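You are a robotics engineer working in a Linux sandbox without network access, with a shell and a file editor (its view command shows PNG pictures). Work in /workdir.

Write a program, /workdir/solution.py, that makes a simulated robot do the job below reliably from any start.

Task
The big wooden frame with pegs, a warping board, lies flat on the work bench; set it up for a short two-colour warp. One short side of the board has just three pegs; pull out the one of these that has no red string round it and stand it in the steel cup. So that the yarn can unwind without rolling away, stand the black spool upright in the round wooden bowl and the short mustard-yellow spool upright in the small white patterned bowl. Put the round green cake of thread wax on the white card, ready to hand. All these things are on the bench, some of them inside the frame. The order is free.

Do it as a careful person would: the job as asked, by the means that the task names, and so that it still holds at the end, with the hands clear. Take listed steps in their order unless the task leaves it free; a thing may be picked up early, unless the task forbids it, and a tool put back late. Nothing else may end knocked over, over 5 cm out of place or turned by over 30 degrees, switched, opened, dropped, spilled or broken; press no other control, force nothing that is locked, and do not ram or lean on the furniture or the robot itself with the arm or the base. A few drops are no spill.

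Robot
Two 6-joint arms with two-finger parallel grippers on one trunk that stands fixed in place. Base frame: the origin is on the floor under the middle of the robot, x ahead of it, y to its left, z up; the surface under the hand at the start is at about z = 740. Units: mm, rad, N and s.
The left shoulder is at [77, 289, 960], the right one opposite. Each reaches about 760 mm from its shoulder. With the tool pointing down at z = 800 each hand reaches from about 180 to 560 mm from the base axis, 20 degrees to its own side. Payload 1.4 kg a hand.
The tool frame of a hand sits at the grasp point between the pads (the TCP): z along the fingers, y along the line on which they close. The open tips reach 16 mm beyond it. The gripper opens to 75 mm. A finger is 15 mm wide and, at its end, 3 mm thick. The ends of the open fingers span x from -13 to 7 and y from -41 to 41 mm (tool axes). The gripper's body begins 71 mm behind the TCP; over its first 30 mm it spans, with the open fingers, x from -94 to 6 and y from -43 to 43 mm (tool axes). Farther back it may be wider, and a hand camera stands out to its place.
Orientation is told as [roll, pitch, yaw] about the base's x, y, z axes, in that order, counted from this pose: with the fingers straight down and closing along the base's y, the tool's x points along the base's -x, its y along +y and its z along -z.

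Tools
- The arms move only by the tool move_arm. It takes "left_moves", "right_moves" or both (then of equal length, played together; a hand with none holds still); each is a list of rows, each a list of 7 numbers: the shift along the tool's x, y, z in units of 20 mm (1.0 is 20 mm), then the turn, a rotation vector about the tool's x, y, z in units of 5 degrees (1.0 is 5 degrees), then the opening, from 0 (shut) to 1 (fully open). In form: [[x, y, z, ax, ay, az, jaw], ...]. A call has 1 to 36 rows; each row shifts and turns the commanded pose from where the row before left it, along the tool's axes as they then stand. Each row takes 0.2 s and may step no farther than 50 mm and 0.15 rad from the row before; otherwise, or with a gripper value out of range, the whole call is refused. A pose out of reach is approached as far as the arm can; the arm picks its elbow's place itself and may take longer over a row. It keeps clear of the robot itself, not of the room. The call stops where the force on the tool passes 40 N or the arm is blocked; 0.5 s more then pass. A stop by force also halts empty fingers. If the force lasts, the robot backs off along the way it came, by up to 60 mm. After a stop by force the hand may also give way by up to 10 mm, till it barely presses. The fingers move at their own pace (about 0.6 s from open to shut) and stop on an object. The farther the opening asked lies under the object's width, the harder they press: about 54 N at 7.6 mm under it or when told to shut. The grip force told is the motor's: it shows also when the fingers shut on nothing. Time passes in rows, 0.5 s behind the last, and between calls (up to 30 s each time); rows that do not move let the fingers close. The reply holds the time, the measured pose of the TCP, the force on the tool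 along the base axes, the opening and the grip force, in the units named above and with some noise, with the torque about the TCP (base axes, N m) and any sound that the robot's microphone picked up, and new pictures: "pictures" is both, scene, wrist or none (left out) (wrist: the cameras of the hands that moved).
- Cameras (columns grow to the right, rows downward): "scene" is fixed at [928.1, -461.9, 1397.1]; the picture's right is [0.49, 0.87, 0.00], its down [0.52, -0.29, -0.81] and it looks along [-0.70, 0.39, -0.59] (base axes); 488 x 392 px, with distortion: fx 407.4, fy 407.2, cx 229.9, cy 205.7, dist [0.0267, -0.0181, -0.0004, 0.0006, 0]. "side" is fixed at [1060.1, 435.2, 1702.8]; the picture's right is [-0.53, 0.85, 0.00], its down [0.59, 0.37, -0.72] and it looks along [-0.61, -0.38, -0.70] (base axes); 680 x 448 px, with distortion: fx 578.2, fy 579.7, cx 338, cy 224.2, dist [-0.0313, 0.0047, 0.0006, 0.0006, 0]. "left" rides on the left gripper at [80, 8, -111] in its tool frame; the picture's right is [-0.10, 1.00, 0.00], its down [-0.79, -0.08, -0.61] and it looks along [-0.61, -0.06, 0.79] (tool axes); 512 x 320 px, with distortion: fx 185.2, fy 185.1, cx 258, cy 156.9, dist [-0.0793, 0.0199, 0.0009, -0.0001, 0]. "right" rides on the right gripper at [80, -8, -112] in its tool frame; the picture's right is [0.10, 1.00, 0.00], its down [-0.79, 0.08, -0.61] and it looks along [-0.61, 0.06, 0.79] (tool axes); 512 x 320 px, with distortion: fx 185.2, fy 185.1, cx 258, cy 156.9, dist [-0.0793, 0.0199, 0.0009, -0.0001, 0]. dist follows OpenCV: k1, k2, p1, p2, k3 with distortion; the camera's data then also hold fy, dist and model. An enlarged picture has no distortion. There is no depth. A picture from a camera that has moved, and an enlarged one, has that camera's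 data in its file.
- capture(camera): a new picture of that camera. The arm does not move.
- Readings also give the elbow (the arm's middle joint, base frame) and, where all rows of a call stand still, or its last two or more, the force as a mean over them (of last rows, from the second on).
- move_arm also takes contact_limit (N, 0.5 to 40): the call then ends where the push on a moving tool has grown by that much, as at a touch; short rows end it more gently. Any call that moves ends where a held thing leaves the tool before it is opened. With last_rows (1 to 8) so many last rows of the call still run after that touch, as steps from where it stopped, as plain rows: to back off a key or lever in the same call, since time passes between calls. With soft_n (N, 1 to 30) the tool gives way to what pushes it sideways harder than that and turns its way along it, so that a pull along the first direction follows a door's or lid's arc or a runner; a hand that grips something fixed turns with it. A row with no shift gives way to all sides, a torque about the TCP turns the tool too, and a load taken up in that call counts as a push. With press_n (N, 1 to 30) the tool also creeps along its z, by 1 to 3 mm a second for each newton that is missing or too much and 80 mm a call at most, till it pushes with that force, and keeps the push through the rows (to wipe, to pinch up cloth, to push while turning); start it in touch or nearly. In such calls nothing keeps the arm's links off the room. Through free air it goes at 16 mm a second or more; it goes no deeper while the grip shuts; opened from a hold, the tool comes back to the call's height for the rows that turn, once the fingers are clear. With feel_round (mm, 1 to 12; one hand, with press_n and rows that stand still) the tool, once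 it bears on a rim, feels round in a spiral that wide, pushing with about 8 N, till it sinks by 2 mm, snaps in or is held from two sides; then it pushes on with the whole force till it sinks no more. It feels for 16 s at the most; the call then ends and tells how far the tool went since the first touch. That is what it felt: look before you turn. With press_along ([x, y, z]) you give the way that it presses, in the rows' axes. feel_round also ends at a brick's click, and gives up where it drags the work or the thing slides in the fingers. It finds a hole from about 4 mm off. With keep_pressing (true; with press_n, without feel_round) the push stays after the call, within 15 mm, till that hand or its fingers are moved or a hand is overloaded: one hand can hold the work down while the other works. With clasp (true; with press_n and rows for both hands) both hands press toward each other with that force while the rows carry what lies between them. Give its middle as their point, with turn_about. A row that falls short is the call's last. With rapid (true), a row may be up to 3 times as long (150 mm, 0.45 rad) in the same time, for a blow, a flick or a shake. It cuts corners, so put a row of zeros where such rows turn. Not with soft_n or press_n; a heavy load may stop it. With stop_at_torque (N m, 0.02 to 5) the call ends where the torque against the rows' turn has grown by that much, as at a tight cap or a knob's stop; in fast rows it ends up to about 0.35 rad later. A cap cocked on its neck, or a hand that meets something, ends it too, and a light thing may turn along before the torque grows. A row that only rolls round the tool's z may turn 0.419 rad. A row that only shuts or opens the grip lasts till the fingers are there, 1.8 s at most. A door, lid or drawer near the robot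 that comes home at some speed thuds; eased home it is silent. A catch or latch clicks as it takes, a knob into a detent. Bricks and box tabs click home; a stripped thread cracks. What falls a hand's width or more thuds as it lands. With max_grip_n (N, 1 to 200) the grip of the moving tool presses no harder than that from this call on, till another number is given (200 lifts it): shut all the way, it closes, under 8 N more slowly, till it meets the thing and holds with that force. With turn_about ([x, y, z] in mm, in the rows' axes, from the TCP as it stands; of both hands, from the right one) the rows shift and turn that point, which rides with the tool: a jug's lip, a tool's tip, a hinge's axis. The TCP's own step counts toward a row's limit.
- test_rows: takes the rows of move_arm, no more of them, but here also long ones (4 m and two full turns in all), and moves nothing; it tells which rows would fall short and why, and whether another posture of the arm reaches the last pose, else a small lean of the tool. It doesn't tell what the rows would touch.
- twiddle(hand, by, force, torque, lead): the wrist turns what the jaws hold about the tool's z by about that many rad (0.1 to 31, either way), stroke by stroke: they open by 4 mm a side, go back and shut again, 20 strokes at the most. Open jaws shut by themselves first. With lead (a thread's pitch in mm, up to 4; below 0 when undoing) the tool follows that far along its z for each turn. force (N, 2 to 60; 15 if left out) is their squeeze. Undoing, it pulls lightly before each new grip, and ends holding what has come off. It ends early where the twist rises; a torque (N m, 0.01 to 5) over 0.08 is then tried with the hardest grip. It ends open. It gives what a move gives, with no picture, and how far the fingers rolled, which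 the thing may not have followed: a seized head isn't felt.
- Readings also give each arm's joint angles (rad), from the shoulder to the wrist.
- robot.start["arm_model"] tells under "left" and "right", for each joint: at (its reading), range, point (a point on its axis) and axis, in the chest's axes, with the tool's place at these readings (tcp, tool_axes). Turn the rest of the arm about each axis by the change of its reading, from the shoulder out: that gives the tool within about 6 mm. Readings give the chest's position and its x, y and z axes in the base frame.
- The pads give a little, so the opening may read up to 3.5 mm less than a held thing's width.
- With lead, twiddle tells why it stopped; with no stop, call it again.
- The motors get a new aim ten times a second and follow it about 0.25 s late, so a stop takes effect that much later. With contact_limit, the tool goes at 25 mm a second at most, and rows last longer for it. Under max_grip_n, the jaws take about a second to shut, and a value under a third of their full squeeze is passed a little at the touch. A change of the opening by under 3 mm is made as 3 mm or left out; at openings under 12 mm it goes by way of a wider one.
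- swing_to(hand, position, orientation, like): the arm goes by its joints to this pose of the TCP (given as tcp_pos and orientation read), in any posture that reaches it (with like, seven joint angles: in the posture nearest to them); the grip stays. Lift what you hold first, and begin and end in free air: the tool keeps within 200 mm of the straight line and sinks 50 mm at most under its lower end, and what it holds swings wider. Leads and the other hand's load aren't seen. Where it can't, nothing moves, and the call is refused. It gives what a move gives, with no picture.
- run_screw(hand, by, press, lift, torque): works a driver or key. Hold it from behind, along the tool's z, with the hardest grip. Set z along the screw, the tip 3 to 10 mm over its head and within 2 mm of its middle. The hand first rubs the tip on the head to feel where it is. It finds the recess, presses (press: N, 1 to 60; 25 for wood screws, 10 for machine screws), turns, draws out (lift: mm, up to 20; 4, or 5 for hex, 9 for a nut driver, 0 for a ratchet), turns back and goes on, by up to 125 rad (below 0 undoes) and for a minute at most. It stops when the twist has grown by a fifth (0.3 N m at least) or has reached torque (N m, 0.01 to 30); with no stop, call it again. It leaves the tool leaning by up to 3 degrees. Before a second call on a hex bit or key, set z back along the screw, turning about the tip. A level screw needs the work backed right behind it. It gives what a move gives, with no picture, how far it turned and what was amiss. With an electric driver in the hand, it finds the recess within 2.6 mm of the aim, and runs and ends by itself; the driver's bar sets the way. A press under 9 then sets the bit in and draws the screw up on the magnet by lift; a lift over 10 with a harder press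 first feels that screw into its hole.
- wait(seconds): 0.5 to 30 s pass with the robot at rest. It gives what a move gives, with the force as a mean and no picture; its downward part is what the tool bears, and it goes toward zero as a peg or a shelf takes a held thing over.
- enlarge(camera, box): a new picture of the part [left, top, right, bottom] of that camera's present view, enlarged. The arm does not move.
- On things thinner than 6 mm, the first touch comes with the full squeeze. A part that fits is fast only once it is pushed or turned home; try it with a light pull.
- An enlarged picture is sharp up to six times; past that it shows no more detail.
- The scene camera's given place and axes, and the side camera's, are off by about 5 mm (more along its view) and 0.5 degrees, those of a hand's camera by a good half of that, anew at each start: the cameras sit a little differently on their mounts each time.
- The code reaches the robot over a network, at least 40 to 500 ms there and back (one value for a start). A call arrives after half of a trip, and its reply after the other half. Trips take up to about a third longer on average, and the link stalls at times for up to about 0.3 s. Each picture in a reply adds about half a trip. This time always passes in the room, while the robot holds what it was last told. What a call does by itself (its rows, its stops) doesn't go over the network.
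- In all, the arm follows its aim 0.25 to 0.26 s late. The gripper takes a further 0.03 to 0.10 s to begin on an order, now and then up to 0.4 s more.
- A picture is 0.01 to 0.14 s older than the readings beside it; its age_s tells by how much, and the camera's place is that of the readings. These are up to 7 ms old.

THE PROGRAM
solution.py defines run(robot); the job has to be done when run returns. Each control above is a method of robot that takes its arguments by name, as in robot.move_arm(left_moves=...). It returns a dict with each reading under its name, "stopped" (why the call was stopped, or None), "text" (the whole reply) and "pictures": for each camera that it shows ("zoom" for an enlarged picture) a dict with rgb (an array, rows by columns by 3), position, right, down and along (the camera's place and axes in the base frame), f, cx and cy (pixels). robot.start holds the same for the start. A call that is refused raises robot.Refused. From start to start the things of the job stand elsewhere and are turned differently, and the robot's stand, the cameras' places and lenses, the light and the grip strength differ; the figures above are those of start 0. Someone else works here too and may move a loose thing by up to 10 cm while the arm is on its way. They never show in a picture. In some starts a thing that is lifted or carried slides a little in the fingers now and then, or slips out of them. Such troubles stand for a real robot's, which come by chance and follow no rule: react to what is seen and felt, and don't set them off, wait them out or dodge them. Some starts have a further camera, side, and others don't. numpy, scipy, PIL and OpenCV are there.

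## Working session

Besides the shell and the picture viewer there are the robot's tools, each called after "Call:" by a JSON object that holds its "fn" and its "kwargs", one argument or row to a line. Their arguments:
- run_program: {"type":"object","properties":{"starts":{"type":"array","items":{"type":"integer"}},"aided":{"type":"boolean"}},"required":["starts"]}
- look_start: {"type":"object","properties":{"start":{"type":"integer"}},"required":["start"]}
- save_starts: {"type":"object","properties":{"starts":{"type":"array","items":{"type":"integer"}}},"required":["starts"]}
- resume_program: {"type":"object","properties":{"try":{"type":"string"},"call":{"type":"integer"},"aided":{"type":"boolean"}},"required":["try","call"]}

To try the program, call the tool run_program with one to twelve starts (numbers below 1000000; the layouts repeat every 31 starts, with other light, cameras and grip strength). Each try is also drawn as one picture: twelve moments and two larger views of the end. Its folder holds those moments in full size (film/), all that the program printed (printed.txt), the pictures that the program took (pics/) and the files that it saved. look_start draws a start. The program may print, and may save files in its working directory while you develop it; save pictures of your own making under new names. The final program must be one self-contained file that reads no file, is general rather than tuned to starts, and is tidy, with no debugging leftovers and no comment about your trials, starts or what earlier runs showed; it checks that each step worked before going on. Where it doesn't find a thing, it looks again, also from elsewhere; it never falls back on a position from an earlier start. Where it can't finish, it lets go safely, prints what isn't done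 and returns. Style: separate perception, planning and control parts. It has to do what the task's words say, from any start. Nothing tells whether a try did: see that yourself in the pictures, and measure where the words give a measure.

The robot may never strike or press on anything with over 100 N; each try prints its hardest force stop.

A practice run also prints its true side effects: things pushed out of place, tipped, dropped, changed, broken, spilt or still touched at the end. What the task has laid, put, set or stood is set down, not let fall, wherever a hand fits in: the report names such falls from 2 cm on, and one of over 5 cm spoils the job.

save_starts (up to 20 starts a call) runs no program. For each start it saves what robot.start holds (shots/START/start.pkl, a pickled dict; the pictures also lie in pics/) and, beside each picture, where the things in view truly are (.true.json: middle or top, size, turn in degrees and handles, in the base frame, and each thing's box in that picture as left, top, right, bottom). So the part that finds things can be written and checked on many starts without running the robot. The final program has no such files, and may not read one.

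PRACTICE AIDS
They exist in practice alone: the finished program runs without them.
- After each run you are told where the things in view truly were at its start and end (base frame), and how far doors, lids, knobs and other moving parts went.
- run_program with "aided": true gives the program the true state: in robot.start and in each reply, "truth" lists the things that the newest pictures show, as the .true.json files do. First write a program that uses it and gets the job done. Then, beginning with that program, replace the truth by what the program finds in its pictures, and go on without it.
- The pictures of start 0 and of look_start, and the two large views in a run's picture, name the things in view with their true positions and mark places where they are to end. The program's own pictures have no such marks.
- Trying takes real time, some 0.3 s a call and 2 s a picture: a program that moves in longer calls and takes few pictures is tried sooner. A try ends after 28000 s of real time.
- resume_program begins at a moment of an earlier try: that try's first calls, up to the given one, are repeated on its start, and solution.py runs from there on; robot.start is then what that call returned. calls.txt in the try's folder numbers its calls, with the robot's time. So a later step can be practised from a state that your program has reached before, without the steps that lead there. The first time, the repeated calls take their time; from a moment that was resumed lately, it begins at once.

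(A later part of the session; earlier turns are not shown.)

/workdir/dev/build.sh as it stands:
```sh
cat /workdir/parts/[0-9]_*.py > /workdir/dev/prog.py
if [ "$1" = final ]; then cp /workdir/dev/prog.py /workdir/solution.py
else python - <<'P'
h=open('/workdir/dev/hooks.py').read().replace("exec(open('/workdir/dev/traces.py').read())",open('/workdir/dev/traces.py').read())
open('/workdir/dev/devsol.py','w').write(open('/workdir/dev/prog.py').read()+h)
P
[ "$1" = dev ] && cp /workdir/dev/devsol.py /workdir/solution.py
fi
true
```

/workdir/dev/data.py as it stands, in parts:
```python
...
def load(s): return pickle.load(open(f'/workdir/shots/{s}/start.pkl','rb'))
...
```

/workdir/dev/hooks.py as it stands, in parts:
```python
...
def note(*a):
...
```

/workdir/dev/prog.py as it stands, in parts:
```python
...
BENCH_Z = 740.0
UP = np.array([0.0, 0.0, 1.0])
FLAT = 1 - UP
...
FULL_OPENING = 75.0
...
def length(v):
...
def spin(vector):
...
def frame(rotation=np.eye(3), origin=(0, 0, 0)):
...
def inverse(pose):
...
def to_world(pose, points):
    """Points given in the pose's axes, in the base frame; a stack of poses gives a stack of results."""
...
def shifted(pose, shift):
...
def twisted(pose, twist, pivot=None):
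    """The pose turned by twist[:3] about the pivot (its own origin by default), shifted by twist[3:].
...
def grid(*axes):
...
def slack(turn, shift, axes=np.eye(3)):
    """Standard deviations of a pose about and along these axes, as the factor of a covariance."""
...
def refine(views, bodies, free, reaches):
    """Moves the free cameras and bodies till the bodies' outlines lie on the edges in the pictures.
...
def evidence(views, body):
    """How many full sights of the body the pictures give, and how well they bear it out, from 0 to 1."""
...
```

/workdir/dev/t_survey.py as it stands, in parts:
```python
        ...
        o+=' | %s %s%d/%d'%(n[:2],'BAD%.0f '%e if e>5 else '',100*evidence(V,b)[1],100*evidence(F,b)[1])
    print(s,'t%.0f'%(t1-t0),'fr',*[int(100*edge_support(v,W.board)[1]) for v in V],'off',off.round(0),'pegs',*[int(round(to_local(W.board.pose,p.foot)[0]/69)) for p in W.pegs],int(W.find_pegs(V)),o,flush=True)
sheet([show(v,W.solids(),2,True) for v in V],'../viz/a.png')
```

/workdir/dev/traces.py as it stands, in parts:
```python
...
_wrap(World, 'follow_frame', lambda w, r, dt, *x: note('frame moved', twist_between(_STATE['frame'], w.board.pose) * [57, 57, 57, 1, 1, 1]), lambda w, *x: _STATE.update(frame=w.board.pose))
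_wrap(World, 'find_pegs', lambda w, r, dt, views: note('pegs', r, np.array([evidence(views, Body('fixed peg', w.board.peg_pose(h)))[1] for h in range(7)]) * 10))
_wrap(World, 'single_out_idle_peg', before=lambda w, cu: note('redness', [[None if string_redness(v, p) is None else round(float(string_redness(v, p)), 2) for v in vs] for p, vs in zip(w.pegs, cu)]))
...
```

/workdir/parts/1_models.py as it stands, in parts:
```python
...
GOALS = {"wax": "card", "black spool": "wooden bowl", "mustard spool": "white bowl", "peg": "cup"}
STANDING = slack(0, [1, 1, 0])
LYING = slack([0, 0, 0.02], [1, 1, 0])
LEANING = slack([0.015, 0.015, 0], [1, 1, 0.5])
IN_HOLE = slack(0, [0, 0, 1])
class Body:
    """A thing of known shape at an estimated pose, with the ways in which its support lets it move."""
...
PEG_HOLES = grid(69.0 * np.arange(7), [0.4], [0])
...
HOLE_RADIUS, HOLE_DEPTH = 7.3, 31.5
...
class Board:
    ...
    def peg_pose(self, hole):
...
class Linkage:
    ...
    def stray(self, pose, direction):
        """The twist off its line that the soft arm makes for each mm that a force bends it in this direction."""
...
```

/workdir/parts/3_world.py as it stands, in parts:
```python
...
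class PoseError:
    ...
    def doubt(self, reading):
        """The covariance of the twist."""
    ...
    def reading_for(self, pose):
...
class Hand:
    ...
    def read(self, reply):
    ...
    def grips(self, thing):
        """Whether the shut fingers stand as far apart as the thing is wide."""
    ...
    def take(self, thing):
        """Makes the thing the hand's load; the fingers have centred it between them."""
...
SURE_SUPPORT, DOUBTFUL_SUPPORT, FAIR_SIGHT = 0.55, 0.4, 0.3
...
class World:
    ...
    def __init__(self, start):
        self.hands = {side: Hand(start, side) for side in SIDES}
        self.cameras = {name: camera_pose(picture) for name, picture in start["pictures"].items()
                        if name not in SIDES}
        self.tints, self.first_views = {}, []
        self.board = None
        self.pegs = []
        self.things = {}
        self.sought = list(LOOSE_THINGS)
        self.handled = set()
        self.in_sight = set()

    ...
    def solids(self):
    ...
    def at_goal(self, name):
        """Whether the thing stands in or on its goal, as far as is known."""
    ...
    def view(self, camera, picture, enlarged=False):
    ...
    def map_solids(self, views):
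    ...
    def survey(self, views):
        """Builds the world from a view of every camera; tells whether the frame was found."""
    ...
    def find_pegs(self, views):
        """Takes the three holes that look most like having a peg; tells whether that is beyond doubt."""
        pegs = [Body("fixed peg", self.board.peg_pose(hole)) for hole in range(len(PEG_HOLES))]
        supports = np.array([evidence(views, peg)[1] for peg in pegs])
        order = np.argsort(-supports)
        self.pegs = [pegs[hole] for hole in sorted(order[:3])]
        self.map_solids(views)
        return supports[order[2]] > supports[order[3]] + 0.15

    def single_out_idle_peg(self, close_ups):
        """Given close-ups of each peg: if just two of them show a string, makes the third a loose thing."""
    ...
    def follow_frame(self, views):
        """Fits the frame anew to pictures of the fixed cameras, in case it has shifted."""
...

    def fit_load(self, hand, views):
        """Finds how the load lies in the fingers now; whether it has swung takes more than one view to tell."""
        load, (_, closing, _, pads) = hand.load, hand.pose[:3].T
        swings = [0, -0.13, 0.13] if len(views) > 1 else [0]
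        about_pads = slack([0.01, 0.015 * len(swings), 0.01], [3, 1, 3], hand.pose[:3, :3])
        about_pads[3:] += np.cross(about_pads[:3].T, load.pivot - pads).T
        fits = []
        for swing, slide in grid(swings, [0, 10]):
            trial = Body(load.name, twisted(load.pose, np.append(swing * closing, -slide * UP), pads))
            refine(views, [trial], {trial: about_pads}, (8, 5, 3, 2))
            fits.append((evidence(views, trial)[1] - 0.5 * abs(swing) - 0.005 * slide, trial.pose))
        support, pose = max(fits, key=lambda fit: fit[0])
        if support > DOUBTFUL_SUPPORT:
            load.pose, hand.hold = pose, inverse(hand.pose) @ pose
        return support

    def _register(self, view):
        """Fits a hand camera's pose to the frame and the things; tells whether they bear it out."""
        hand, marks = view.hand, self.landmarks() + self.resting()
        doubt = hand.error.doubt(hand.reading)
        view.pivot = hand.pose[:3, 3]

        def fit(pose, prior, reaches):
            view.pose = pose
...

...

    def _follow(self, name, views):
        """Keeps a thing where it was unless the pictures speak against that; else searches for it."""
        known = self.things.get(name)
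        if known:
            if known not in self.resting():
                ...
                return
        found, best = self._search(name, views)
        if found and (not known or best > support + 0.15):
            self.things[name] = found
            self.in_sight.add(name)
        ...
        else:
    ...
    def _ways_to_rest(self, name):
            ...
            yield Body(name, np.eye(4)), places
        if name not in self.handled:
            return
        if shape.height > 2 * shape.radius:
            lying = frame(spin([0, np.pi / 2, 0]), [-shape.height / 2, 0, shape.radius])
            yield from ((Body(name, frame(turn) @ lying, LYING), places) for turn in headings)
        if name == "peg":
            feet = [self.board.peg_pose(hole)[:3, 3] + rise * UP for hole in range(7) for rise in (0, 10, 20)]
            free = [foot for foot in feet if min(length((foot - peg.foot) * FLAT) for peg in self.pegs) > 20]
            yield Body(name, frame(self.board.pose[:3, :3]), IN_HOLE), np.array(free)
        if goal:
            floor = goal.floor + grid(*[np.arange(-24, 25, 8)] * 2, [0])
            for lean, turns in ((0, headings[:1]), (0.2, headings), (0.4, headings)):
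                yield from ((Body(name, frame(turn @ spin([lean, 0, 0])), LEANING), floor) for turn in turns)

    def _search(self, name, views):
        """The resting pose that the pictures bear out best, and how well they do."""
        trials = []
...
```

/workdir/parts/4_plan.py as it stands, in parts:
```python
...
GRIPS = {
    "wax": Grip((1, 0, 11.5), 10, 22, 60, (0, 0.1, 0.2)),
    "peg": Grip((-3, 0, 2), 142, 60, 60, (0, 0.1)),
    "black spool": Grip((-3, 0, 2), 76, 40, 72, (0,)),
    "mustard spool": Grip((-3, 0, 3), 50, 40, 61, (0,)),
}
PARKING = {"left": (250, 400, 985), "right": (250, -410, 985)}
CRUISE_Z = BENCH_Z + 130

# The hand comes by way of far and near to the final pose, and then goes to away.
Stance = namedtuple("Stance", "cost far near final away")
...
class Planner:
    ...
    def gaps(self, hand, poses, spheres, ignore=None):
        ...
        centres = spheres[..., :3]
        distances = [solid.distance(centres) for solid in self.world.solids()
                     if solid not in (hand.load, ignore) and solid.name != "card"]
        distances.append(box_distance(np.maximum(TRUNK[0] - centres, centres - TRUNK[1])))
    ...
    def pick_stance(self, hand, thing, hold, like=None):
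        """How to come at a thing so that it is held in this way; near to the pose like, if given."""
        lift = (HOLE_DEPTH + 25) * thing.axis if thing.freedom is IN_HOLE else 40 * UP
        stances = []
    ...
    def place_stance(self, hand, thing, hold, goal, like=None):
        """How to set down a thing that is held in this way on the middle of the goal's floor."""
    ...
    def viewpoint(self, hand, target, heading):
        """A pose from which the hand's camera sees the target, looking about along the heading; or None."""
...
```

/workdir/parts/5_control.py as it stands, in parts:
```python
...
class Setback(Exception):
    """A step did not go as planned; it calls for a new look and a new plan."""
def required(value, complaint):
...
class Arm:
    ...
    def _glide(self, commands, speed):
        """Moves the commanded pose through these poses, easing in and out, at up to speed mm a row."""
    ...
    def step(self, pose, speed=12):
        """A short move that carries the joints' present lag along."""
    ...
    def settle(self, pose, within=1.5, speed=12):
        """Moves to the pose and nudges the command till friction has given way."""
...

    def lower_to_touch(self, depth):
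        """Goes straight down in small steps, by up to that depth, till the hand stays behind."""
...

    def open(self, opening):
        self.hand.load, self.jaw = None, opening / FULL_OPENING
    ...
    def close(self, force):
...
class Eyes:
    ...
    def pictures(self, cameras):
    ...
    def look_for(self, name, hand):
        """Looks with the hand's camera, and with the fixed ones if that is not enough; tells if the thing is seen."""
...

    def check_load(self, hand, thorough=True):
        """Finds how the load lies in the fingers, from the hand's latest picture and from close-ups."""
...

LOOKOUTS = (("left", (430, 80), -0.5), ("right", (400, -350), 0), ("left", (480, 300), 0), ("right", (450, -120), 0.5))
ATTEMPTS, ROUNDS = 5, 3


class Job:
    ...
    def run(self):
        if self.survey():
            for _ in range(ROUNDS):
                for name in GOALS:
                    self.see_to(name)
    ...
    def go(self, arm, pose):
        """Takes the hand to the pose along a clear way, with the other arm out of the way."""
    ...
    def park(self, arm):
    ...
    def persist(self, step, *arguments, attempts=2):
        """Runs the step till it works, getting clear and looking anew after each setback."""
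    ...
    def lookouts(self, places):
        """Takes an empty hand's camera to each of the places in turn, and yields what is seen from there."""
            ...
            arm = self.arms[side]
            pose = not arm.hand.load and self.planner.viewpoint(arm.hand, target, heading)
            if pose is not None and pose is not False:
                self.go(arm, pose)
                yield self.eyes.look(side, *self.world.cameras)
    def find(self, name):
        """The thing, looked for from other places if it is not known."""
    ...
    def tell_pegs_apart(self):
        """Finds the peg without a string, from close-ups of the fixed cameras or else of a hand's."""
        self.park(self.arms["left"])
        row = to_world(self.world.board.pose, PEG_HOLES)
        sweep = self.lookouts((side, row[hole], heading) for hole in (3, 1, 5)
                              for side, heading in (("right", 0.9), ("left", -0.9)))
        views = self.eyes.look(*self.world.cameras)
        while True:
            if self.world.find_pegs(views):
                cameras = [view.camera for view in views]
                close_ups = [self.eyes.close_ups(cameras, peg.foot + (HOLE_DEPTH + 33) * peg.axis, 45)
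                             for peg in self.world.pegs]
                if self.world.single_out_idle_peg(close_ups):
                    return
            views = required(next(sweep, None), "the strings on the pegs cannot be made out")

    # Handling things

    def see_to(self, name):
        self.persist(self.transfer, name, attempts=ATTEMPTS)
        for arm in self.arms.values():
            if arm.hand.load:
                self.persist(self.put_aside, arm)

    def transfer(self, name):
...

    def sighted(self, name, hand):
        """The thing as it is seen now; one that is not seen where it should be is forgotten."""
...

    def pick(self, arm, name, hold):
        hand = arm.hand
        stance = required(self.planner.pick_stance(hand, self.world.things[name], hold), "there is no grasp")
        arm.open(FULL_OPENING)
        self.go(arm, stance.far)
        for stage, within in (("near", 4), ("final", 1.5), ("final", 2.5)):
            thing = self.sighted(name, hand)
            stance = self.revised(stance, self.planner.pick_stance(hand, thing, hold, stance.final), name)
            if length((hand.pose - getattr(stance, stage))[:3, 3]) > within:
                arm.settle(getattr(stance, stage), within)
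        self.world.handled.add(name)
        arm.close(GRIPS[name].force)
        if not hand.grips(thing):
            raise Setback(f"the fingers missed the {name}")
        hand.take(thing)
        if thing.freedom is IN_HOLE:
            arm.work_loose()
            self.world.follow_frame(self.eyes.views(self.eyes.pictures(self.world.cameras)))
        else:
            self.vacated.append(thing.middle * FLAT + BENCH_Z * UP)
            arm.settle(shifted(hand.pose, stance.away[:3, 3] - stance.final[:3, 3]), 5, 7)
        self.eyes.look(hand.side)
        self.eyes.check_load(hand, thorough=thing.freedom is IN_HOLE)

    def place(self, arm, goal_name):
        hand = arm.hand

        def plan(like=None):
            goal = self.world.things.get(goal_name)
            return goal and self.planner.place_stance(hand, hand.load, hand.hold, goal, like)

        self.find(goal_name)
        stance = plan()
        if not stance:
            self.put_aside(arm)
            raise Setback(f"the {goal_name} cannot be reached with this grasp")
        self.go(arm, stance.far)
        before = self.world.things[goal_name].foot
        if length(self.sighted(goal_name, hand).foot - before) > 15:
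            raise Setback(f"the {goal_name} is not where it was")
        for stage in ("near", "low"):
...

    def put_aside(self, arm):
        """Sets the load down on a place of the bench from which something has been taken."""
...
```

View /workdir/viz/a.png

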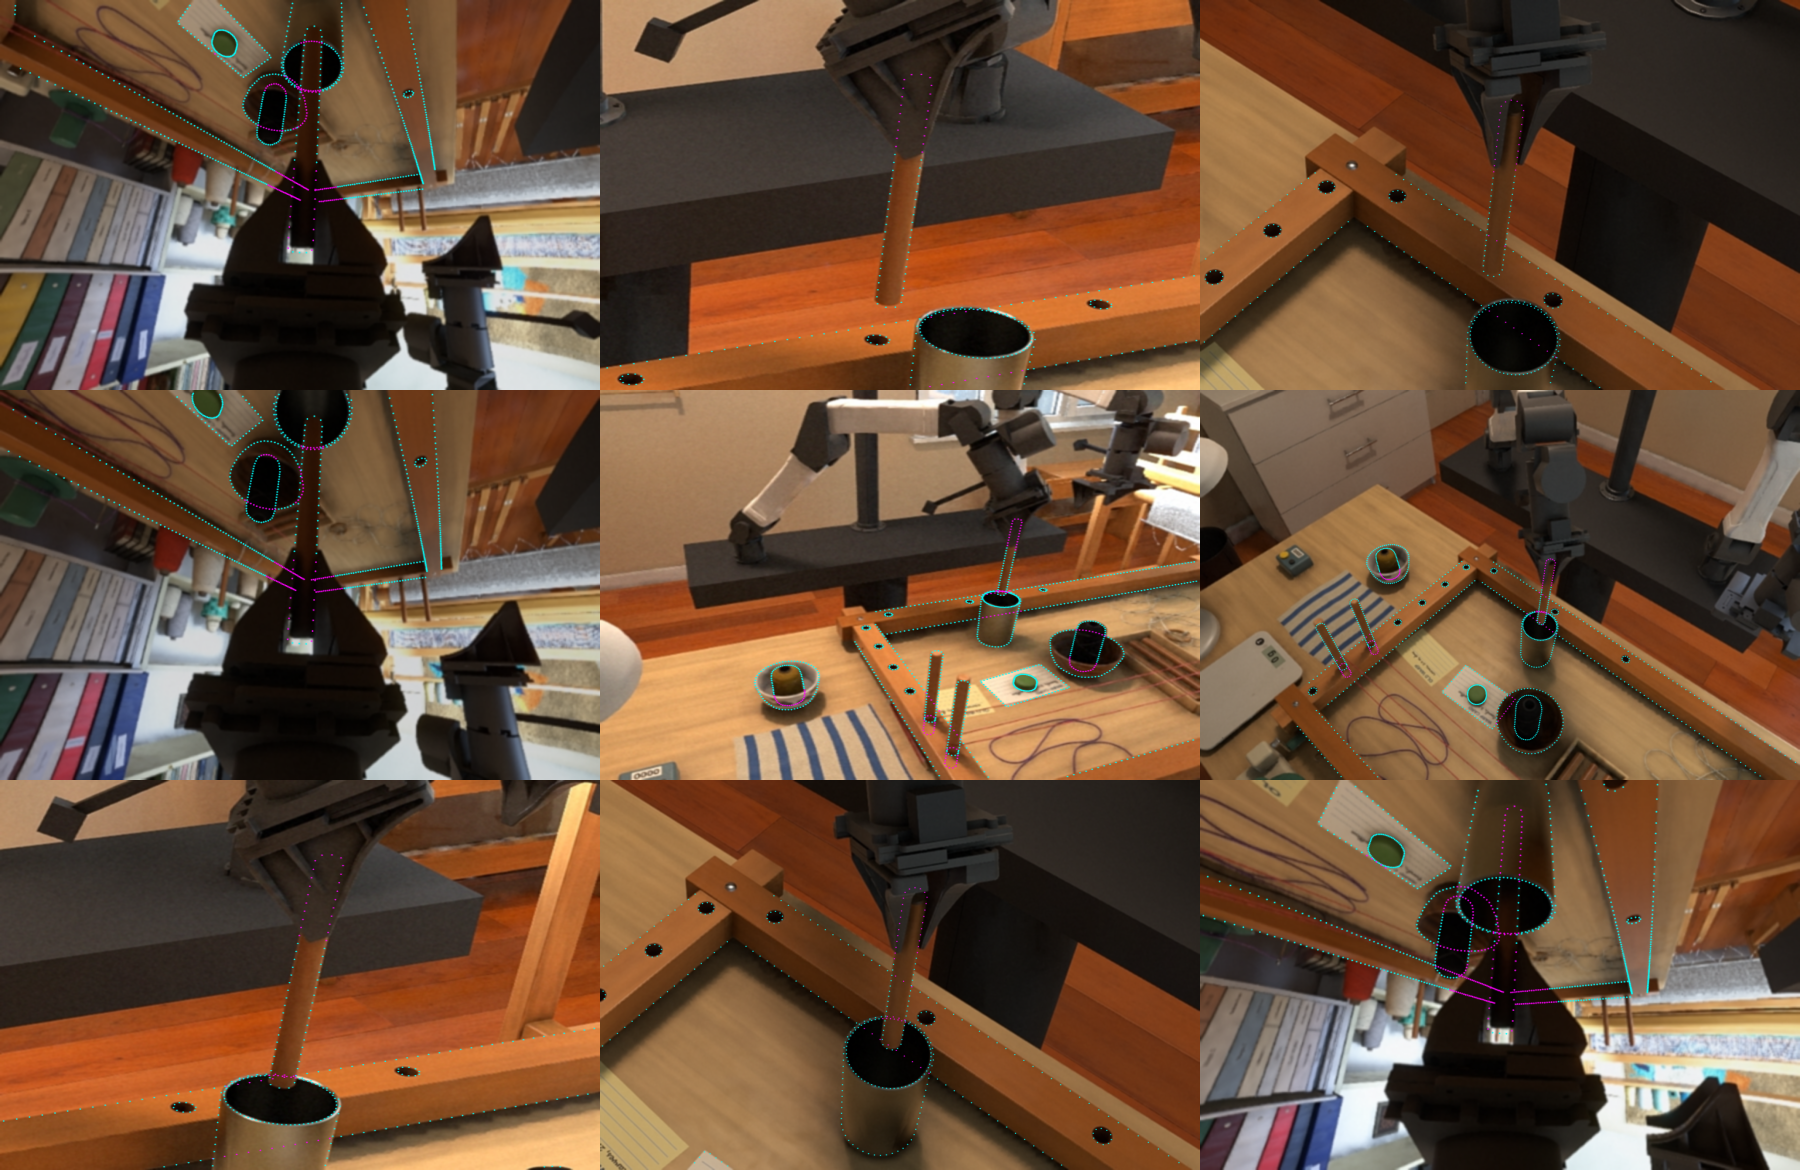

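```bash
cd /workdir; python - <<'EOF'
p='/workdir/parts/3_world.py'; s=open(p).read()
a=s.index('    def fit_load('); b=s.index('    def _register(')
s=s[:a]+'''    def fit_load(self, hand, views):
        """Finds how the load lies in the fingers now, where it may have slid or swung."""
        load, (_, closing, _, pads) = hand.load, hand.pose[:3].T
        about_pads = slack([0.01, 0.045, 0.01], [3, 1, 3], hand.pose[:3, :3])
        about_pads[3:] += np.cross(about_pads[:3].T, load.pivot - pads).T
        fits = []
        for swing, slide in grid([0, -0.13, 0.13], [0, 10]):
            trial = Body(load.name, twisted(load.pose, np.append(swing * closing, -slide * UP), pads))
            refine(views, [trial], {trial: about_pads}, (8, 5, 3, 2))
            fits.append((evidence(views, trial)[1] - 0.5 * abs(swing) - 0.005 * slide, trial.pose))
        support, pose = max(fits, key=lambda fit: fit[0])
        if support > DOUBTFUL_SUPPORT:
            load.pose, hand.hold = pose, inverse(hand.pose) @ pose
        return support

'''+s[b:]
s=s.replace('''        """Keeps a thing where it was unless the pictures speak against that; else searches for it."""
        known = self.things.get(name)
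''','''        """Keeps a thing where it was unless the pictures speak against that; with a fixed camera, searches for it."""
        known = self.things.get(name)
''')
s=s.replace('''                return
        found, best = self._search(name, views)
''','''                return
        if all(view.hand for view in views):
            return
        found, best = self._search(name, views)
''')
s=s.replace('''        """Takes the three holes that look most like having a peg; tells whether that is beyond doubt."""
        pegs = [Body("fixed peg", self.board.peg_pose(hole)) for hole in range(len(PEG_HOLES))]
        supports = np.array([evidence(views, peg)[1] for peg in pegs])
        order = np.argsort(-supports)
        self.pegs = [pegs[hole] for hole in sorted(order[:3])]
        self.map_solids(views)
        return supports[order[2]] > supports[order[3]] + 0.15
''','''        """Takes the three holes that look most like having a peg; if in doubt, the others may have one too."""
        pegs = [Body("fixed peg", self.board.peg_pose(hole)) for hole in range(len(PEG_HOLES))]
        supports = np.array([evidence(views, peg)[1] for peg in pegs])
        order = np.argsort(-supports)
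        self.pegs = [pegs[hole] for hole in sorted(order[:3])]
        self.doubtful_pegs = [pegs[hole] for hole in order[3:] if supports[order[2]] < supports[order[3]] + 0.15]
        self.map_solids(views)
''')
s=s.replace("        self.pegs = []\n","        self.pegs, self.doubtful_pegs = [], []\n")
s=s.replace('''        if name not in self.handled:
            return
        if shape.height > 2 * shape.radius:
            lying = frame(spin([0, np.pi / 2, 0]), [-shape.height / 2, 0, shape.radius])
            yield from ((Body(name, frame(turn) @ lying, LYING), places) for turn in headings)
        if name == "peg":
            feet = [self.board.peg_pose(hole)[:3, 3] + rise * UP for hole in range(7) for rise in (0, 10, 20)]
            free = [foot for foot in feet if min(length((foot - peg.foot) * FLAT) for peg in self.pegs) > 20]
            yield Body(name, frame(self.board.pose[:3, :3]), IN_HOLE), np.array(free)
''','''        else:
            feet = [self.board.peg_pose(hole)[:3, 3] + rise * UP for hole in range(7) for rise in (0, 10, 20)]
            free = [foot for foot in feet if min(length((foot - peg.foot) * FLAT) for peg in self.pegs) > 20]
            yield Body(name, frame(self.board.pose[:3, :3]), IN_HOLE), np.array(free)
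        if name not in self.handled:
            return
        if shape.height > 2 * shape.radius:
            lying = frame(spin([0, np.pi / 2, 0]), [-shape.height / 2, 0, shape.radius])
            yield from ((Body(name, frame(turn) @ lying, LYING), places) for turn in headings)
''')
open(p,'w').write(s)

p='/workdir/parts/4_plan.py'; s=open(p).read()
s=s.replace("for solid in self.world.solids()\n","for solid in self.world.solids() + self.world.doubtful_pegs\n")
s=s.replace("lift = (HOLE_DEPTH + 25) * thing.axis","lift = PEG_LIFT * thing.axis")
s=s.replace("CRUISE_Z = BENCH_Z + 130\n","CRUISE_Z = BENCH_Z + 130\nPEG_LIFT = HOLE_DEPTH + 32\n")
open(p,'w').write(s)

p='/workdir/parts/5_control.py'; s=open(p).read()
a=s.index('    def lower_to_touch('); b=s.index('    def open(')
s=s[:a]+'''    def lower_to_touch(self, drop):
        """Goes straight down by the expected drop and on till the hand stays behind, then eases the push."""
        top = self.command[2, 3] - self.hand.reading[2, 3]
        self._glide([shifted(self.command, -drop * UP)], 5)
        for _ in range(6):
            before = self.hand.reading[2, 3]
            self._glide([shifted(self.command, -4 * UP)], 4)
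            if before - self.hand.reading[2, 3] < 1.5:
                break
        behind = top - (self.command[2, 3] - self.hand.reading[2, 3])
        if behind > 7:
            self._glide([shifted(self.command, (behind - 5) * UP)], 5)

    def work_loose(self):
        """Draws a tight peg out with a light pull while twisting it to and fro, so that the frame stays put."""
        hand, start, axis, pivot = self.hand, self.hand.pose, self.hand.load.axis, self.hand.load.middle
        lag = self.PULL_LEAD
        for stroke in range(80):
            risen = (hand.pose[:3, 3] - start[:3, 3]) @ axis
            if risen > PEG_LIFT - self.PULL_LEAD / 2:
                return
            turn = (-1) ** stroke * self.PULL_TWIST * (lag > 0.55 * self.PULL_LEAD)
            aim = twisted(start, np.append(turn * axis, min(risen + self.PULL_LEAD, PEG_LIFT + 5) * axis), pivot)
            reading = hand.error.reading_for(aim)
            self._glide([twisted(reading, 0.8 * lag * hand.linkage.stray(reading, axis))], 8)
            lag = (aim[:3, 3] - hand.pose[:3, 3]) @ axis
        raise Setback("it does not come out of its hole")

'''+s[b:]
a=s.index('    def check_load('); b=s.index('LOOKOUTS =')
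s=s[:a]+'''    def check_load(self, hand):
        """Finds how the load lies in the fingers, from the hand's latest picture and the fixed cameras' close-ups."""
        close_ups = self.close_ups(self.world.cameras, hand.load.middle, 0.6 * hand.load.shape.height + 35)
        self.world.fit_load(hand, [self.latest[hand.side], *close_ups])


'''+s[b:]
s=s.replace('''        if self.survey():
            for _''','''        if self.survey():
            self.persist(self.tell_pegs_apart, attempts=1)
            for _''')
s=s.replace('''            pose = not arm.hand.load and self.planner.viewpoint(arm.hand, target, heading)
            if pose is not None and pose is not False:
''','''            pose = None if arm.hand.load else self.planner.viewpoint(arm.hand, target, heading)
            if pose is not None:
''')
a=s.index('        self.park(self.arms["left"])'); b=s.index('    # Handling things')
s=s[:a]+'''        row = to_world(self.world.board.pose, PEG_HOLES)
        sweep = self.lookouts((side, row[hole], heading) for hole in (3, 1, 5)
                              for side, heading in (("right", 0.9), ("left", -0.9)))
        cameras = self.world.cameras
        while self.world.doubtful_pegs or not self.world.single_out_idle_peg(
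                [self.eyes.close_ups(cameras, peg.foot + (HOLE_DEPTH + 33) * peg.axis, 45) for peg in self.world.pegs]):
            views = required(next(sweep, None), "the pegs and their strings cannot be made out")
            self.world.find_pegs(views)
            cameras = [view.camera for view in views]

    def recheck(self, name, hand, strict=False):
        """The thing, if it is still where it was; if strict, one that is not plainly seen is forgotten."""
        before = self.world.things[name].middle
        if not self.eyes.look_for(name, hand) and strict:
            self.world.things.pop(name, None)
        thing = self.world.things.get(name)
        if not thing or length(thing.middle - before) > 12:
            raise Setback(f"the {name} is not where it was")
        return thing

'''+s[b:]
a=s.index('    def sighted('); b=s.index('    def put_aside(')
s=s[:a]+'''    def pick(self, arm, name, hold):
        hand, thing = arm.hand, self.world.things[name]
        stance = required(self.planner.pick_stance(hand, thing, hold), f"the {name} cannot be taken")
        arm.open(FULL_OPENING)
        self.go(arm, stance.far)
        for stage, within in (("near", 4), ("final", 1.5), ("final", 2.5)):
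            thing = self.recheck(name, hand, strict=stage == "near" and thing.freedom is not IN_HOLE)
            stance = required(self.planner.pick_stance(hand, thing, hold, stance.final), f"the {name} has no room")
            if length((hand.pose - getattr(stance, stage))[:3, 3]) > within:
                arm.settle(getattr(stance, stage), within)
        self.world.handled.add(name)
        arm.close(GRIPS[name].force)
        if not hand.grips(thing):
            raise Setback(f"the fingers missed the {name}")
        hand.take(thing)
        if thing.freedom is IN_HOLE:
            arm.work_loose()
            self.world.follow_frame(self.eyes.views(self.eyes.pictures(self.world.cameras)))
        else:
            self.vacated.append(thing.middle * FLAT + BENCH_Z * UP)
            arm.step(shifted(hand.pose, (stance.away - stance.final)[:3, 3]), 7)

    def place(self, arm, goal_name):
        hand, goal = arm.hand, self.find(goal_name)
        stance = self.planner.place_stance(hand, hand.load, hand.hold, goal)
        if not stance:
            self.put_aside(arm)
            raise Setback(f"the {goal_name} cannot be reached with this grasp")
        self.go(arm, stance.far)
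        for stage, within in (("near", 3), ("low", 1.5), ("low", 2)):
            goal = self.recheck(goal_name, hand, strict=stage == "near")
            if within != 2:
                self.eyes.check_load(hand)
            stance = required(self.planner.place_stance(hand, hand.load, hand.hold, goal, stance.final),
                              f"the {goal_name} has no room")
            pose = stance.near if stage == "near" else shifted(stance.final, HOVER * UP)
            if length((hand.pose - pose)[:3, 3]) > within:
                arm.settle(pose, within)
        self.set_down(arm, stance, goal)

    def set_down(self, arm, stance, goal):
        """Lowers the load till it stands, lets go and draws the hand away."""
        thing = arm.hand.load
        arm.lower_to_touch((arm.hand.pose - stance.final)[2, 3] - 2)
        thing.pose = frame(origin=thing.foot * FLAT + goal.floor * UP)
        thing.freedom = LEANING if goal.shape.floor else STANDING
        arm.open(GRIPS[thing.name].release)
        arm.step(stance.away)

    def confirm(self, arm, name):
        """Checks that the thing has stayed at its goal, from better places if need be."""
        goal = self.world.things[GOALS[name]]
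        sweep = self.lookouts((arm.hand.side, goal.middle, heading) for heading in (-0.5, 0.5))
        self.eyes.look_for(name, arm.hand)
        while name not in self.world.in_sight:
            if next(sweep, None) is None:
                self.world.things.pop(name, None)
                break
        if not self.world.at_goal(name):
            raise Setback(f"the {name} has not stayed at the {GOALS[name]}")

'''+s[b:]
s=s.replace("ATTEMPTS, ROUNDS = 5, 3\n","ATTEMPTS, ROUNDS = 5, 3\nHOVER = 14\n")
open(p,'w').write(s)

p='/workdir/dev/traces.py'; s=open(p).read()
s=s.replace("note('pegs', r,","note('pegs', not w.doubtful_pegs,")
open(p,'w').write(s)
EOF
sed -i 's/int(W.find_pegs(V))/int(not W.doubtful_pegs)/' dev/t_survey.py
sh dev/build.sh dev; cd dev; python -c "import devsol"
```

```text
(no output)
```

Call:
{"fn": "run_program", "kwargs": {
  "starts": [4,5,6,7,8,9],
  "aided": true
}}

```text
start 4: the program ran to its end; ended at 242 s after 163 calls; force stops 0; side effects: none; picture: runs/013_start4/film.png
truly, at the start (base frame, mm): idle peg middle [430.0, -144.0, 863.0], turned -90.0 degrees; steel cup top [410.0, 100.0, 744.0], turned -90.0 degrees; yarn spool middle [420.0, 260.0, 797.0], turned -90.0 degrees; wooden bowl top [550.0, 190.0, 747.0], turned -90.0 degrees; yarn spool middle [319.0, -303.0, 779.0], turned -91.0 degrees; patterned bowl top [428.0, -340.0, 744.0], turned 86.0 degrees; wax cake middle [470.0, 0.0, 748.0], turned -90.0 degrees; warp card middle [560.0, 70.0, 740.0], turned -86.0 degrees; steel cup middle [410.0, 100.0, 798.0], turned -90.0 degrees; patterned bowl middle [428.0, -340.0, 768.0], turned 86.0 degrees; wooden bowl middle [550.0, 190.0, 770.0], turned -90.0 degrees; zero key middle [612.0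, -501.0, 775.0], slid to -0.0 (shut 0.0, open 4.0); end counter middle [600.0, -520.0, 757.0], turned -90.0 degrees; count key middle [612.0, -535.0, 775.0], slid to -0.0 (shut 0.0, open 4.0); old warp slip middle [565.0, -75.0, 740.0], its own corners [[533.0, -9.0, 740.0], [522.0, -135.0, 740.0], [597.0, -142.0, 740.0], [608.0, -15.0, 740.0]], 100% lying open; warping board middle [565.0, 295.0, 776.0], turned -90.0 degrees
truly, at the end (base frame, mm): idle peg middle [411.0, 101.0, 832.0], turned -68.0 degrees; steel cup top [410.0, 100.0, 744.0], turned -90.0 degrees; yarn spool middle [550.0, 188.0, 803.0], turned -98.0 degrees; wooden bowl top [550.0, 190.0, 747.0], turned -90.0 degrees; yarn spool middle [425.0, -340.0, 782.0], turned -16.0 degrees; patterned bowl top [428.0, -340.0, 744.0], turned 86.0 degrees; wax cake middle [565.0, 67.0, 749.0], turned -113.0 degrees; warp card middle [560.0, 70.0, 740.0], turned -86.0 degrees; patterned bowl middle [428.0, -340.0, 768.0], turned 86.0 degrees; start ring middle [528.0, 437.0, 743.0], turned -90.0 degrees; idle peg middle [362.0, 743.0, 840.0], turned -90.0 degrees; warping board middle [564.0, 295.0, 776.0], turned -90.0 degrees; steel cup middle [410.0, 100.0, 798.0], turned -90.0 degrees; idle peg middle [431.0, 743.0, 841.0], turned -90.0 degrees; wooden bowl middle [550.0, 190.0, 770.0], turned -90.0 degrees; zero key middle [612.0, -501.0, 775.0], slid to -0.0 (shut 0.0, open 4.0)
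truly, parts that move: zero key slides from 0 (shut) to 4 (open) mm: -0 at the start, -0 to -0 on the way, -0 at the end; count key slides from 0 (shut) to 4 (open) mm: -0 at the start, -0 to -0 on the way, -0 at the end; tool drawer slides from 0 (shut) to 300 (open) mm: 0 at the start, 0 to 0 on the way, 0 at the end
undone [] cpu 35 calls 163 wax [ 5. -3.] t0 bla [ 0. -2.] t0 mus [-3.  0.] t0 peg [1. 1.] t0

start 5: the program ran to its end; ended at 292 s after 239 calls; force stops 0; side effects: none; picture: runs/013_start5/film.png
truly, at the start (base frame, mm): idle peg middle [380.0, -144.0, 863.0], turned -90.0 degrees; steel cup top [360.0, 100.0, 744.0], turned -90.0 degrees; yarn spool middle [370.0, 260.0, 797.0], turned -90.0 degrees; wooden bowl top [500.0, 190.0, 747.0], turned -90.0 degrees; yarn spool middle [230.0, -265.0, 779.0], turned 131.0 degrees; patterned bowl top [380.0, -332.0, 744.0], turned -79.0 degrees; wax cake middle [420.0, 0.0, 748.0], turned -90.0 degrees; warp card middle [510.0, 70.0, 740.0], turned -86.0 degrees; steel cup middle [360.0, 100.0, 798.0], turned -90.0 degrees; patterned bowl middle [380.0, -332.0, 768.0], turned -79.0 degrees; wooden bowl middle [500.0, 190.0, 770.0], turned -90.0 degrees; warping board middle [515.0, 295.0, 776.0], turned -90.0 degrees; zero key middle [562.0, -501.0, 775.0], slid to -0.0 (shut 0.0, open 4.0); old warp slip middle [515.0, -75.0, 740.0], its own corners [[483.0, -9.0, 740.0], [472.0, -135.0, 740.0], [547.0, -142.0, 740.0], [558.0, -15.0, 740.0]], 100% lying open; end counter middle [550.0, -520.0, 757.0], turned -90.0 degrees; count key middle [562.0, -535.0, 775.0], slid to -0.0 (shut 0.0, open 4.0)
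truly, at the end (base frame, mm): idle peg middle [363.0, 106.0, 832.0], turned -68.0 degrees; steel cup top [360.0, 100.0, 744.0], turned -90.0 degrees; yarn spool middle [501.0, 187.0, 803.0], turned -98.0 degrees; wooden bowl top [500.0, 190.0, 747.0], turned -90.0 degrees; yarn spool middle [383.0, -332.0, 782.0], turned 71.0 degrees; patterned bowl top [380.0, -332.0, 744.0], turned -79.0 degrees; wax cake middle [515.0, 66.0, 749.0], turned -121.0 degrees; warp card middle [511.0, 69.0, 740.0], turned -86.0 degrees; patterned bowl middle [380.0, -332.0, 768.0], turned -79.0 degrees; start ring middle [478.0, 437.0, 743.0], turned -90.0 degrees; warping board middle [514.0, 295.0, 776.0], turned -90.0 degrees; idle peg middle [312.0, 743.0, 840.0], turned -90.0 degrees; steel cup middle [360.0, 100.0, 798.0], turned -90.0 degrees; zero key middle [562.0, -501.0, 775.0], slid to -0.0 (shut 0.0, open 4.0); end counter middle [550.0, -520.0, 757.0], turned -90.0 degrees; shuttle drawer middle [387.0, 457.0, 626.0], slid to 0.0 (shut 0.0, open 300.0)
truly, parts that move: zero key slides from 0 (shut) to 4 (open) mm: -0 at the start, -0 to -0 on the way, -0 at the end; count key slides from 0 (shut) to 4 (open) mm: -0 at the start, -0 to -0 on the way, -0 at the end; tool drawer slides from 0 (shut) to 300 (open) mm: 0 at the start, 0 to 0 on the way, 0 at the end; shuttle drawer slides from 0 (shut) to 300 (open) mm: 0 at the start, 0 to 0 on the way, 0 at the end
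Setback: the peg has not stayed at the cup.
Setback: the peg cannot be taken.
Setback: the peg cannot be taken.
Setback: the peg cannot be taken.
Setback: the peg cannot be taken.
Setback: the peg cannot be taken.
Setback: the peg cannot be taken.
Setback: the peg cannot be taken.
Setback: the peg cannot be taken.
Setback: the peg cannot be taken.
undone [] cpu 59 calls 239 wax [ 4. -3.] t0 bla [ 1. -3.] t0 mus [3. 0.] t0 peg [3. 6.] t0

start 6: the program ran to its end; ended at 231 s after 163 calls; force stops 0; side effects: none; picture: runs/013_start6/film.png
truly, at the start (base frame, mm): idle peg middle [430.0, -194.0, 863.0], turned -90.0 degrees; steel cup top [410.0, 50.0, 744.0], turned -90.0 degrees; yarn spool middle [420.0, 210.0, 797.0], turned -90.0 degrees; wooden bowl top [550.0, 140.0, 747.0], turned -90.0 degrees; yarn spool middle [317.0, -373.0, 779.0], turned -126.0 degrees; patterned bowl top [421.0, -403.0, 744.0], turned 3.0 degrees; wax cake middle [470.0, -50.0, 748.0], turned -90.0 degrees; warp card middle [560.0, 20.0, 740.0], turned -86.0 degrees; steel cup middle [410.0, 50.0, 798.0], turned -90.0 degrees; patterned bowl middle [421.0, -403.0, 768.0], turned 3.0 degrees; wooden bowl middle [550.0, 140.0, 770.0], turned -90.0 degrees; warping board middle [565.0, 245.0, 776.0], turned -90.0 degrees; zero key middle [612.0, -551.0, 775.0], slid to -0.0 (shut 0.0, open 4.0); end counter middle [600.0, -570.0, 757.0], turned -90.0 degrees; old warp slip middle [565.0, -125.0, 740.0], its own corners [[533.0, -59.0, 740.0], [522.0, -185.0, 740.0], [597.0, -192.0, 740.0], [608.0, -65.0, 740.0]], 100% lying open; count key middle [612.0, -585.0, 775.0], slid to -0.0 (shut 0.0, open 4.0)
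truly, at the end (base frame, mm): idle peg middle [411.0, 52.0, 832.0], turned -59.0 degrees; steel cup top [410.0, 50.0, 744.0], turned -90.0 degrees; yarn spool middle [553.0, 138.0, 803.0], turned -90.0 degrees; wooden bowl top [550.0, 140.0, 747.0], turned -90.0 degrees; yarn spool middle [422.0, -404.0, 782.0], turned -43.0 degrees; patterned bowl top [421.0, -403.0, 744.0], turned 4.0 degrees; wax cake middle [562.0, 21.0, 749.0], turned -98.0 degrees; warp card middle [560.0, 20.0, 740.0], turned -86.0 degrees; patterned bowl middle [421.0, -403.0, 768.0], turned 4.0 degrees; idle peg middle [362.0, 693.0, 840.0], turned -90.0 degrees; start ring middle [528.0, 387.0, 743.0], turned -90.0 degrees; idle peg middle [431.0, 693.0, 841.0], turned -90.0 degrees; warping board middle [565.0, 245.0, 776.0], turned -90.0 degrees; tool drawer middle [436.0, -268.0, 626.0], slid to 0.0 (shut 0.0, open 300.0); steel cup middle [410.0, 50.0, 798.0], turned -90.0 degrees; zero key middle [612.0, -551.0, 775.0], slid to -0.0 (shut 0.0, open 4.0)
truly, parts that move: zero key slides from 0 (shut) to 4 (open) mm: -0 at the start, -0 to -0 on the way, -0 at the end; count key slides from 0 (shut) to 4 (open) mm: -0 at the start, -0 to -0 on the way, -0 at the end; shuttle drawer slides from 0 (shut) to 300 (open) mm: 0 at the start, 0 to 0 on the way, 0 at the end; tool drawer slides from 0 (shut) to 300 (open) mm: 0 at the start, 0 to 0 on the way, 0 at the end
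undone [] cpu 36 calls 163 wax [2. 1.] t0 bla [ 3. -2.] t0 mus [ 1. -1.] t0 peg [1. 2.] t0

start 7: the program ran to its end; ended at 230 s after 179 calls; force stops 0; side effects: none; picture: runs/013_start7/film.png
truly, at the start (base frame, mm): idle peg middle [430.0, -144.0, 863.0], turned -90.0 degrees; steel cup top [410.0, 100.0, 744.0], turned -90.0 degrees; yarn spool middle [420.0, 260.0, 797.0], turned -90.0 degrees; wooden bowl top [550.0, 190.0, 747.0], turned -90.0 degrees; yarn spool middle [277.0, -238.0, 779.0], turned 123.0 degrees; patterned bowl top [409.0, -365.0, 744.0], turned 78.0 degrees; wax cake middle [470.0, 0.0, 748.0], turned -90.0 degrees; warp card middle [560.0, 70.0, 740.0], turned -86.0 degrees; steel cup middle [410.0, 100.0, 798.0], turned -90.0 degrees; patterned bowl middle [409.0, -365.0, 768.0], turned 78.0 degrees; wooden bowl middle [550.0, 190.0, 770.0], turned -90.0 degrees; zero key middle [612.0, -501.0, 775.0], slid to -0.0 (shut 0.0, open 4.0); end counter middle [600.0, -520.0, 757.0], turned -90.0 degrees; count key middle [612.0, -535.0, 775.0], slid to -0.0 (shut 0.0, open 4.0); warping board middle [565.0, 295.0, 776.0], turned -90.0 degrees; old warp slip middle [565.0, -75.0, 740.0], its own corners [[533.0, -9.0, 740.0], [522.0, -135.0, 740.0], [597.0, -142.0, 740.0], [608.0, -15.0, 740.0]], 100% lying open
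truly, at the end (base frame, mm): idle peg middle [416.0, 108.0, 832.0], turned -67.0 degrees; steel cup top [410.0, 100.0, 744.0], turned -90.0 degrees; yarn spool middle [552.0, 186.0, 803.0], turned -97.0 degrees; wooden bowl top [550.0, 190.0, 747.0], turned -90.0 degrees; yarn spool middle [411.0, -365.0, 782.0], turned 38.0 degrees; patterned bowl top [409.0, -365.0, 744.0], turned 78.0 degrees; wax cake middle [563.0, 67.0, 749.0], turned -112.0 degrees; warp card middle [560.0, 70.0, 740.0], turned -86.0 degrees; patterned bowl middle [409.0, -365.0, 768.0], turned 78.0 degrees; start ring middle [528.0, 437.0, 743.0], turned -90.0 degrees; idle peg middle [362.0, 743.0, 840.0], turned -90.0 degrees; steel cup middle [410.0, 100.0, 798.0], turned -90.0 degrees; warping board middle [564.0, 295.0, 776.0], turned -90.0 degrees; shuttle drawer middle [437.0, 457.0, 626.0], slid to 0.0 (shut 0.0, open 300.0); idle peg middle [431.0, 743.0, 841.0], turned -90.0 degrees; wooden bowl middle [550.0, 190.0, 770.0], turned -90.0 degrees
truly, parts that move: zero key slides from 0 (shut) to 4 (open) mm: -0 at the start, -0 to -0 on the way, -0 at the end; count key slides from 0 (shut) to 4 (open) mm: -0 at the start, -0 to -0 on the way, -0 at the end; tool drawer slides from 0 (shut) to 300 (open) mm: 0 at the start, 0 to 0 on the way, 0 at the end; shuttle drawer slides from 0 (shut) to 300 (open) mm: 0 at the start, 0 to 0 on the way, 0 at the end
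Setback: the mustard spool is not where it was.
undone [] cpu 41 calls 179 wax [ 3. -3.] t0 bla [ 2. -4.] t0 mus [2. 0.] t0 peg [6. 8.] t0

start 8: the program ran to its end; ended at 232 s after 158 calls; force stops 0; side effects: none; picture: runs/013_start8/film.png
truly, at the start (base frame, mm): idle peg middle [430.0, -144.0, 863.0], turned -90.0 degrees; steel cup top [410.0, 100.0, 744.0], turned -90.0 degrees; yarn spool middle [420.0, 260.0, 797.0], turned -90.0 degrees; wooden bowl top [550.0, 190.0, 747.0], turned -90.0 degrees; yarn spool middle [301.0, -346.0, 779.0], turned -85.0 degrees; patterned bowl top [455.0, -356.0, 744.0], turned -167.0 degrees; wax cake middle [470.0, 0.0, 748.0], turned -90.0 degrees; warp card middle [560.0, 70.0, 740.0], turned -86.0 degrees; steel cup middle [410.0, 100.0, 798.0], turned -90.0 degrees; patterned bowl middle [455.0, -356.0, 768.0], turned -167.0 degrees; end peg middle [637.0, -145.0, 866.0], turned -90.0 degrees; old warp slip middle [565.0, -75.0, 740.0], its own corners [[533.0, -9.0, 740.0], [522.0, -135.0, 740.0], [597.0, -142.0, 740.0], [608.0, -15.0, 740.0]], 100% lying open; pencil middle [600.0, -165.0, 744.0], turned -2.0 degrees; tool drawer middle [436.0, -218.0, 626.0], slid to 0.0 (shut 0.0, open 300.0); wooden bowl middle [550.0, 190.0, 770.0], turned -90.0 degrees; turning peg middle [706.0, -145.0, 872.0], turned -90.0 degrees
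truly, at the end (base frame, mm): idle peg middle [414.0, 99.0, 832.0], turned -66.0 degrees; steel cup top [410.0, 100.0, 744.0], turned -90.0 degrees; yarn spool middle [552.0, 187.0, 803.0], turned -98.0 degrees; wooden bowl top [550.0, 190.0, 747.0], turned -90.0 degrees; yarn spool middle [453.0, -354.0, 783.0], turned 0.0 degrees; patterned bowl top [455.0, -356.0, 744.0], turned -167.0 degrees; wax cake middle [561.0, 68.0, 749.0], turned -112.0 degrees; warp card middle [560.0, 70.0, 740.0], turned -86.0 degrees; patterned bowl middle [455.0, -356.0, 768.0], turned -167.0 degrees; start ring middle [528.0, 437.0, 743.0], turned -90.0 degrees; steel cup middle [410.0, 100.0, 798.0], turned -90.0 degrees; warping board middle [564.0, 295.0, 776.0], turned -90.0 degrees; idle peg middle [362.0, 743.0, 840.0], turned -90.0 degrees; zero key middle [612.0, -501.0, 775.0], slid to -0.0 (shut 0.0, open 4.0); end counter middle [600.0, -520.0, 757.0], turned -90.0 degrees; idle peg middle [431.0, 743.0, 841.0], turned -90.0 degrees
truly, parts that move: tool drawer slides from 0 (shut) to 300 (open) mm: 0 at the start, 0 to 0 on the way, 0 at the end; zero key slides from 0 (shut) to 4 (open) mm: -0 at the start, -0 to -0 on the way, -0 at the end; count key slides from 0 (shut) to 4 (open) mm: -0 at the start, -0 to -0 on the way, -0 at the end; yarn scale tare button slides from 0 (shut) to 2 (open) mm: -0 at the start, -0 to -0 on the way, -0 at the end
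undone [] cpu 36 calls 158 wax [ 1. -2.] t0 bla [ 2. -3.] t0 mus [-2.  2.] t2 peg [ 4. -1.] t0

start 9: the program ran to its end; ended at 242 s after 178 calls; force stops 0; side effects: none; picture: runs/013_start9/film.png
truly, at the start (base frame, mm): idle peg middle [430.0, -194.0, 863.0], turned -90.0 degrees; steel cup top [410.0, 50.0, 744.0], turned -90.0 degrees; yarn spool middle [420.0, 210.0, 797.0], turned -90.0 degrees; wooden bowl top [550.0, 140.0, 747.0], turned -90.0 degrees; yarn spool middle [352.0, -370.0, 779.0], turned 47.0 degrees; patterned bowl top [457.0, -331.0, 744.0], turned -88.0 degrees; wax cake middle [470.0, -50.0, 748.0], turned -90.0 degrees; warp card middle [560.0, 20.0, 740.0], turned -86.0 degrees; steel cup middle [410.0, 50.0, 798.0], turned -90.0 degrees; patterned bowl middle [457.0, -331.0, 768.0], turned -88.0 degrees; wooden bowl middle [550.0, 140.0, 770.0], turned -90.0 degrees; warping board middle [565.0, 245.0, 776.0], turned -90.0 degrees; old warp slip middle [565.0, -125.0, 740.0], its own corners [[533.0, -59.0, 740.0], [522.0, -185.0, 740.0], [597.0, -192.0, 740.0], [608.0, -65.0, 740.0]], 100% lying open; zero key middle [612.0, -551.0, 775.0], slid to -0.0 (shut 0.0, open 4.0); end counter middle [600.0, -570.0, 757.0], turned -90.0 degrees; count key middle [612.0, -585.0, 775.0], slid to -0.0 (shut 0.0, open 4.0)
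truly, at the end (base frame, mm): idle peg middle [413.0, 54.0, 832.0], turned -60.0 degrees; steel cup top [410.0, 50.0, 744.0], turned -90.0 degrees; yarn spool middle [557.0, 136.0, 803.0], turned -86.0 degrees; wooden bowl top [550.0, 140.0, 747.0], turned -90.0 degrees; yarn spool middle [457.0, -331.0, 782.0], turned 54.0 degrees; patterned bowl top [457.0, -331.0, 744.0], turned -88.0 degrees; wax cake middle [560.0, 19.0, 749.0], turned -120.0 degrees; warp card middle [560.0, 20.0, 740.0], turned -86.0 degrees; patterned bowl middle [457.0, -331.0, 768.0], turned -88.0 degrees; start ring middle [528.0, 387.0, 743.0], turned -90.0 degrees; warping board middle [564.0, 245.0, 776.0], turned -90.0 degrees; tool drawer middle [436.0, -268.0, 626.0], slid to 0.0 (shut 0.0, open 300.0); steel cup middle [410.0, 50.0, 798.0], turned -90.0 degrees; zero key middle [612.0, -551.0, 775.0], slid to -0.0 (shut 0.0, open 4.0)
truly, parts that move: zero key slides from 0 (shut) to 4 (open) mm: -0 at the start, -0 to -0 on the way, -0 at the end; count key slides from 0 (shut) to 4 (open) mm: -0 at the start, -0 to -0 on the way, -0 at the end; shuttle drawer slides from 0 (shut) to 300 (open) mm: 0 at the start, 0 to 0 on the way, 0 at the end; tool drawer slides from 0 (shut) to 300 (open) mm: 0 at the start, 0 to 0 on the way, 0 at the end
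undone [] cpu 34 calls 178 wax [ 0. -1.] t0 bla [ 7. -4.] t0 mus [0. 0.] t0 peg [3. 4.] t0
```

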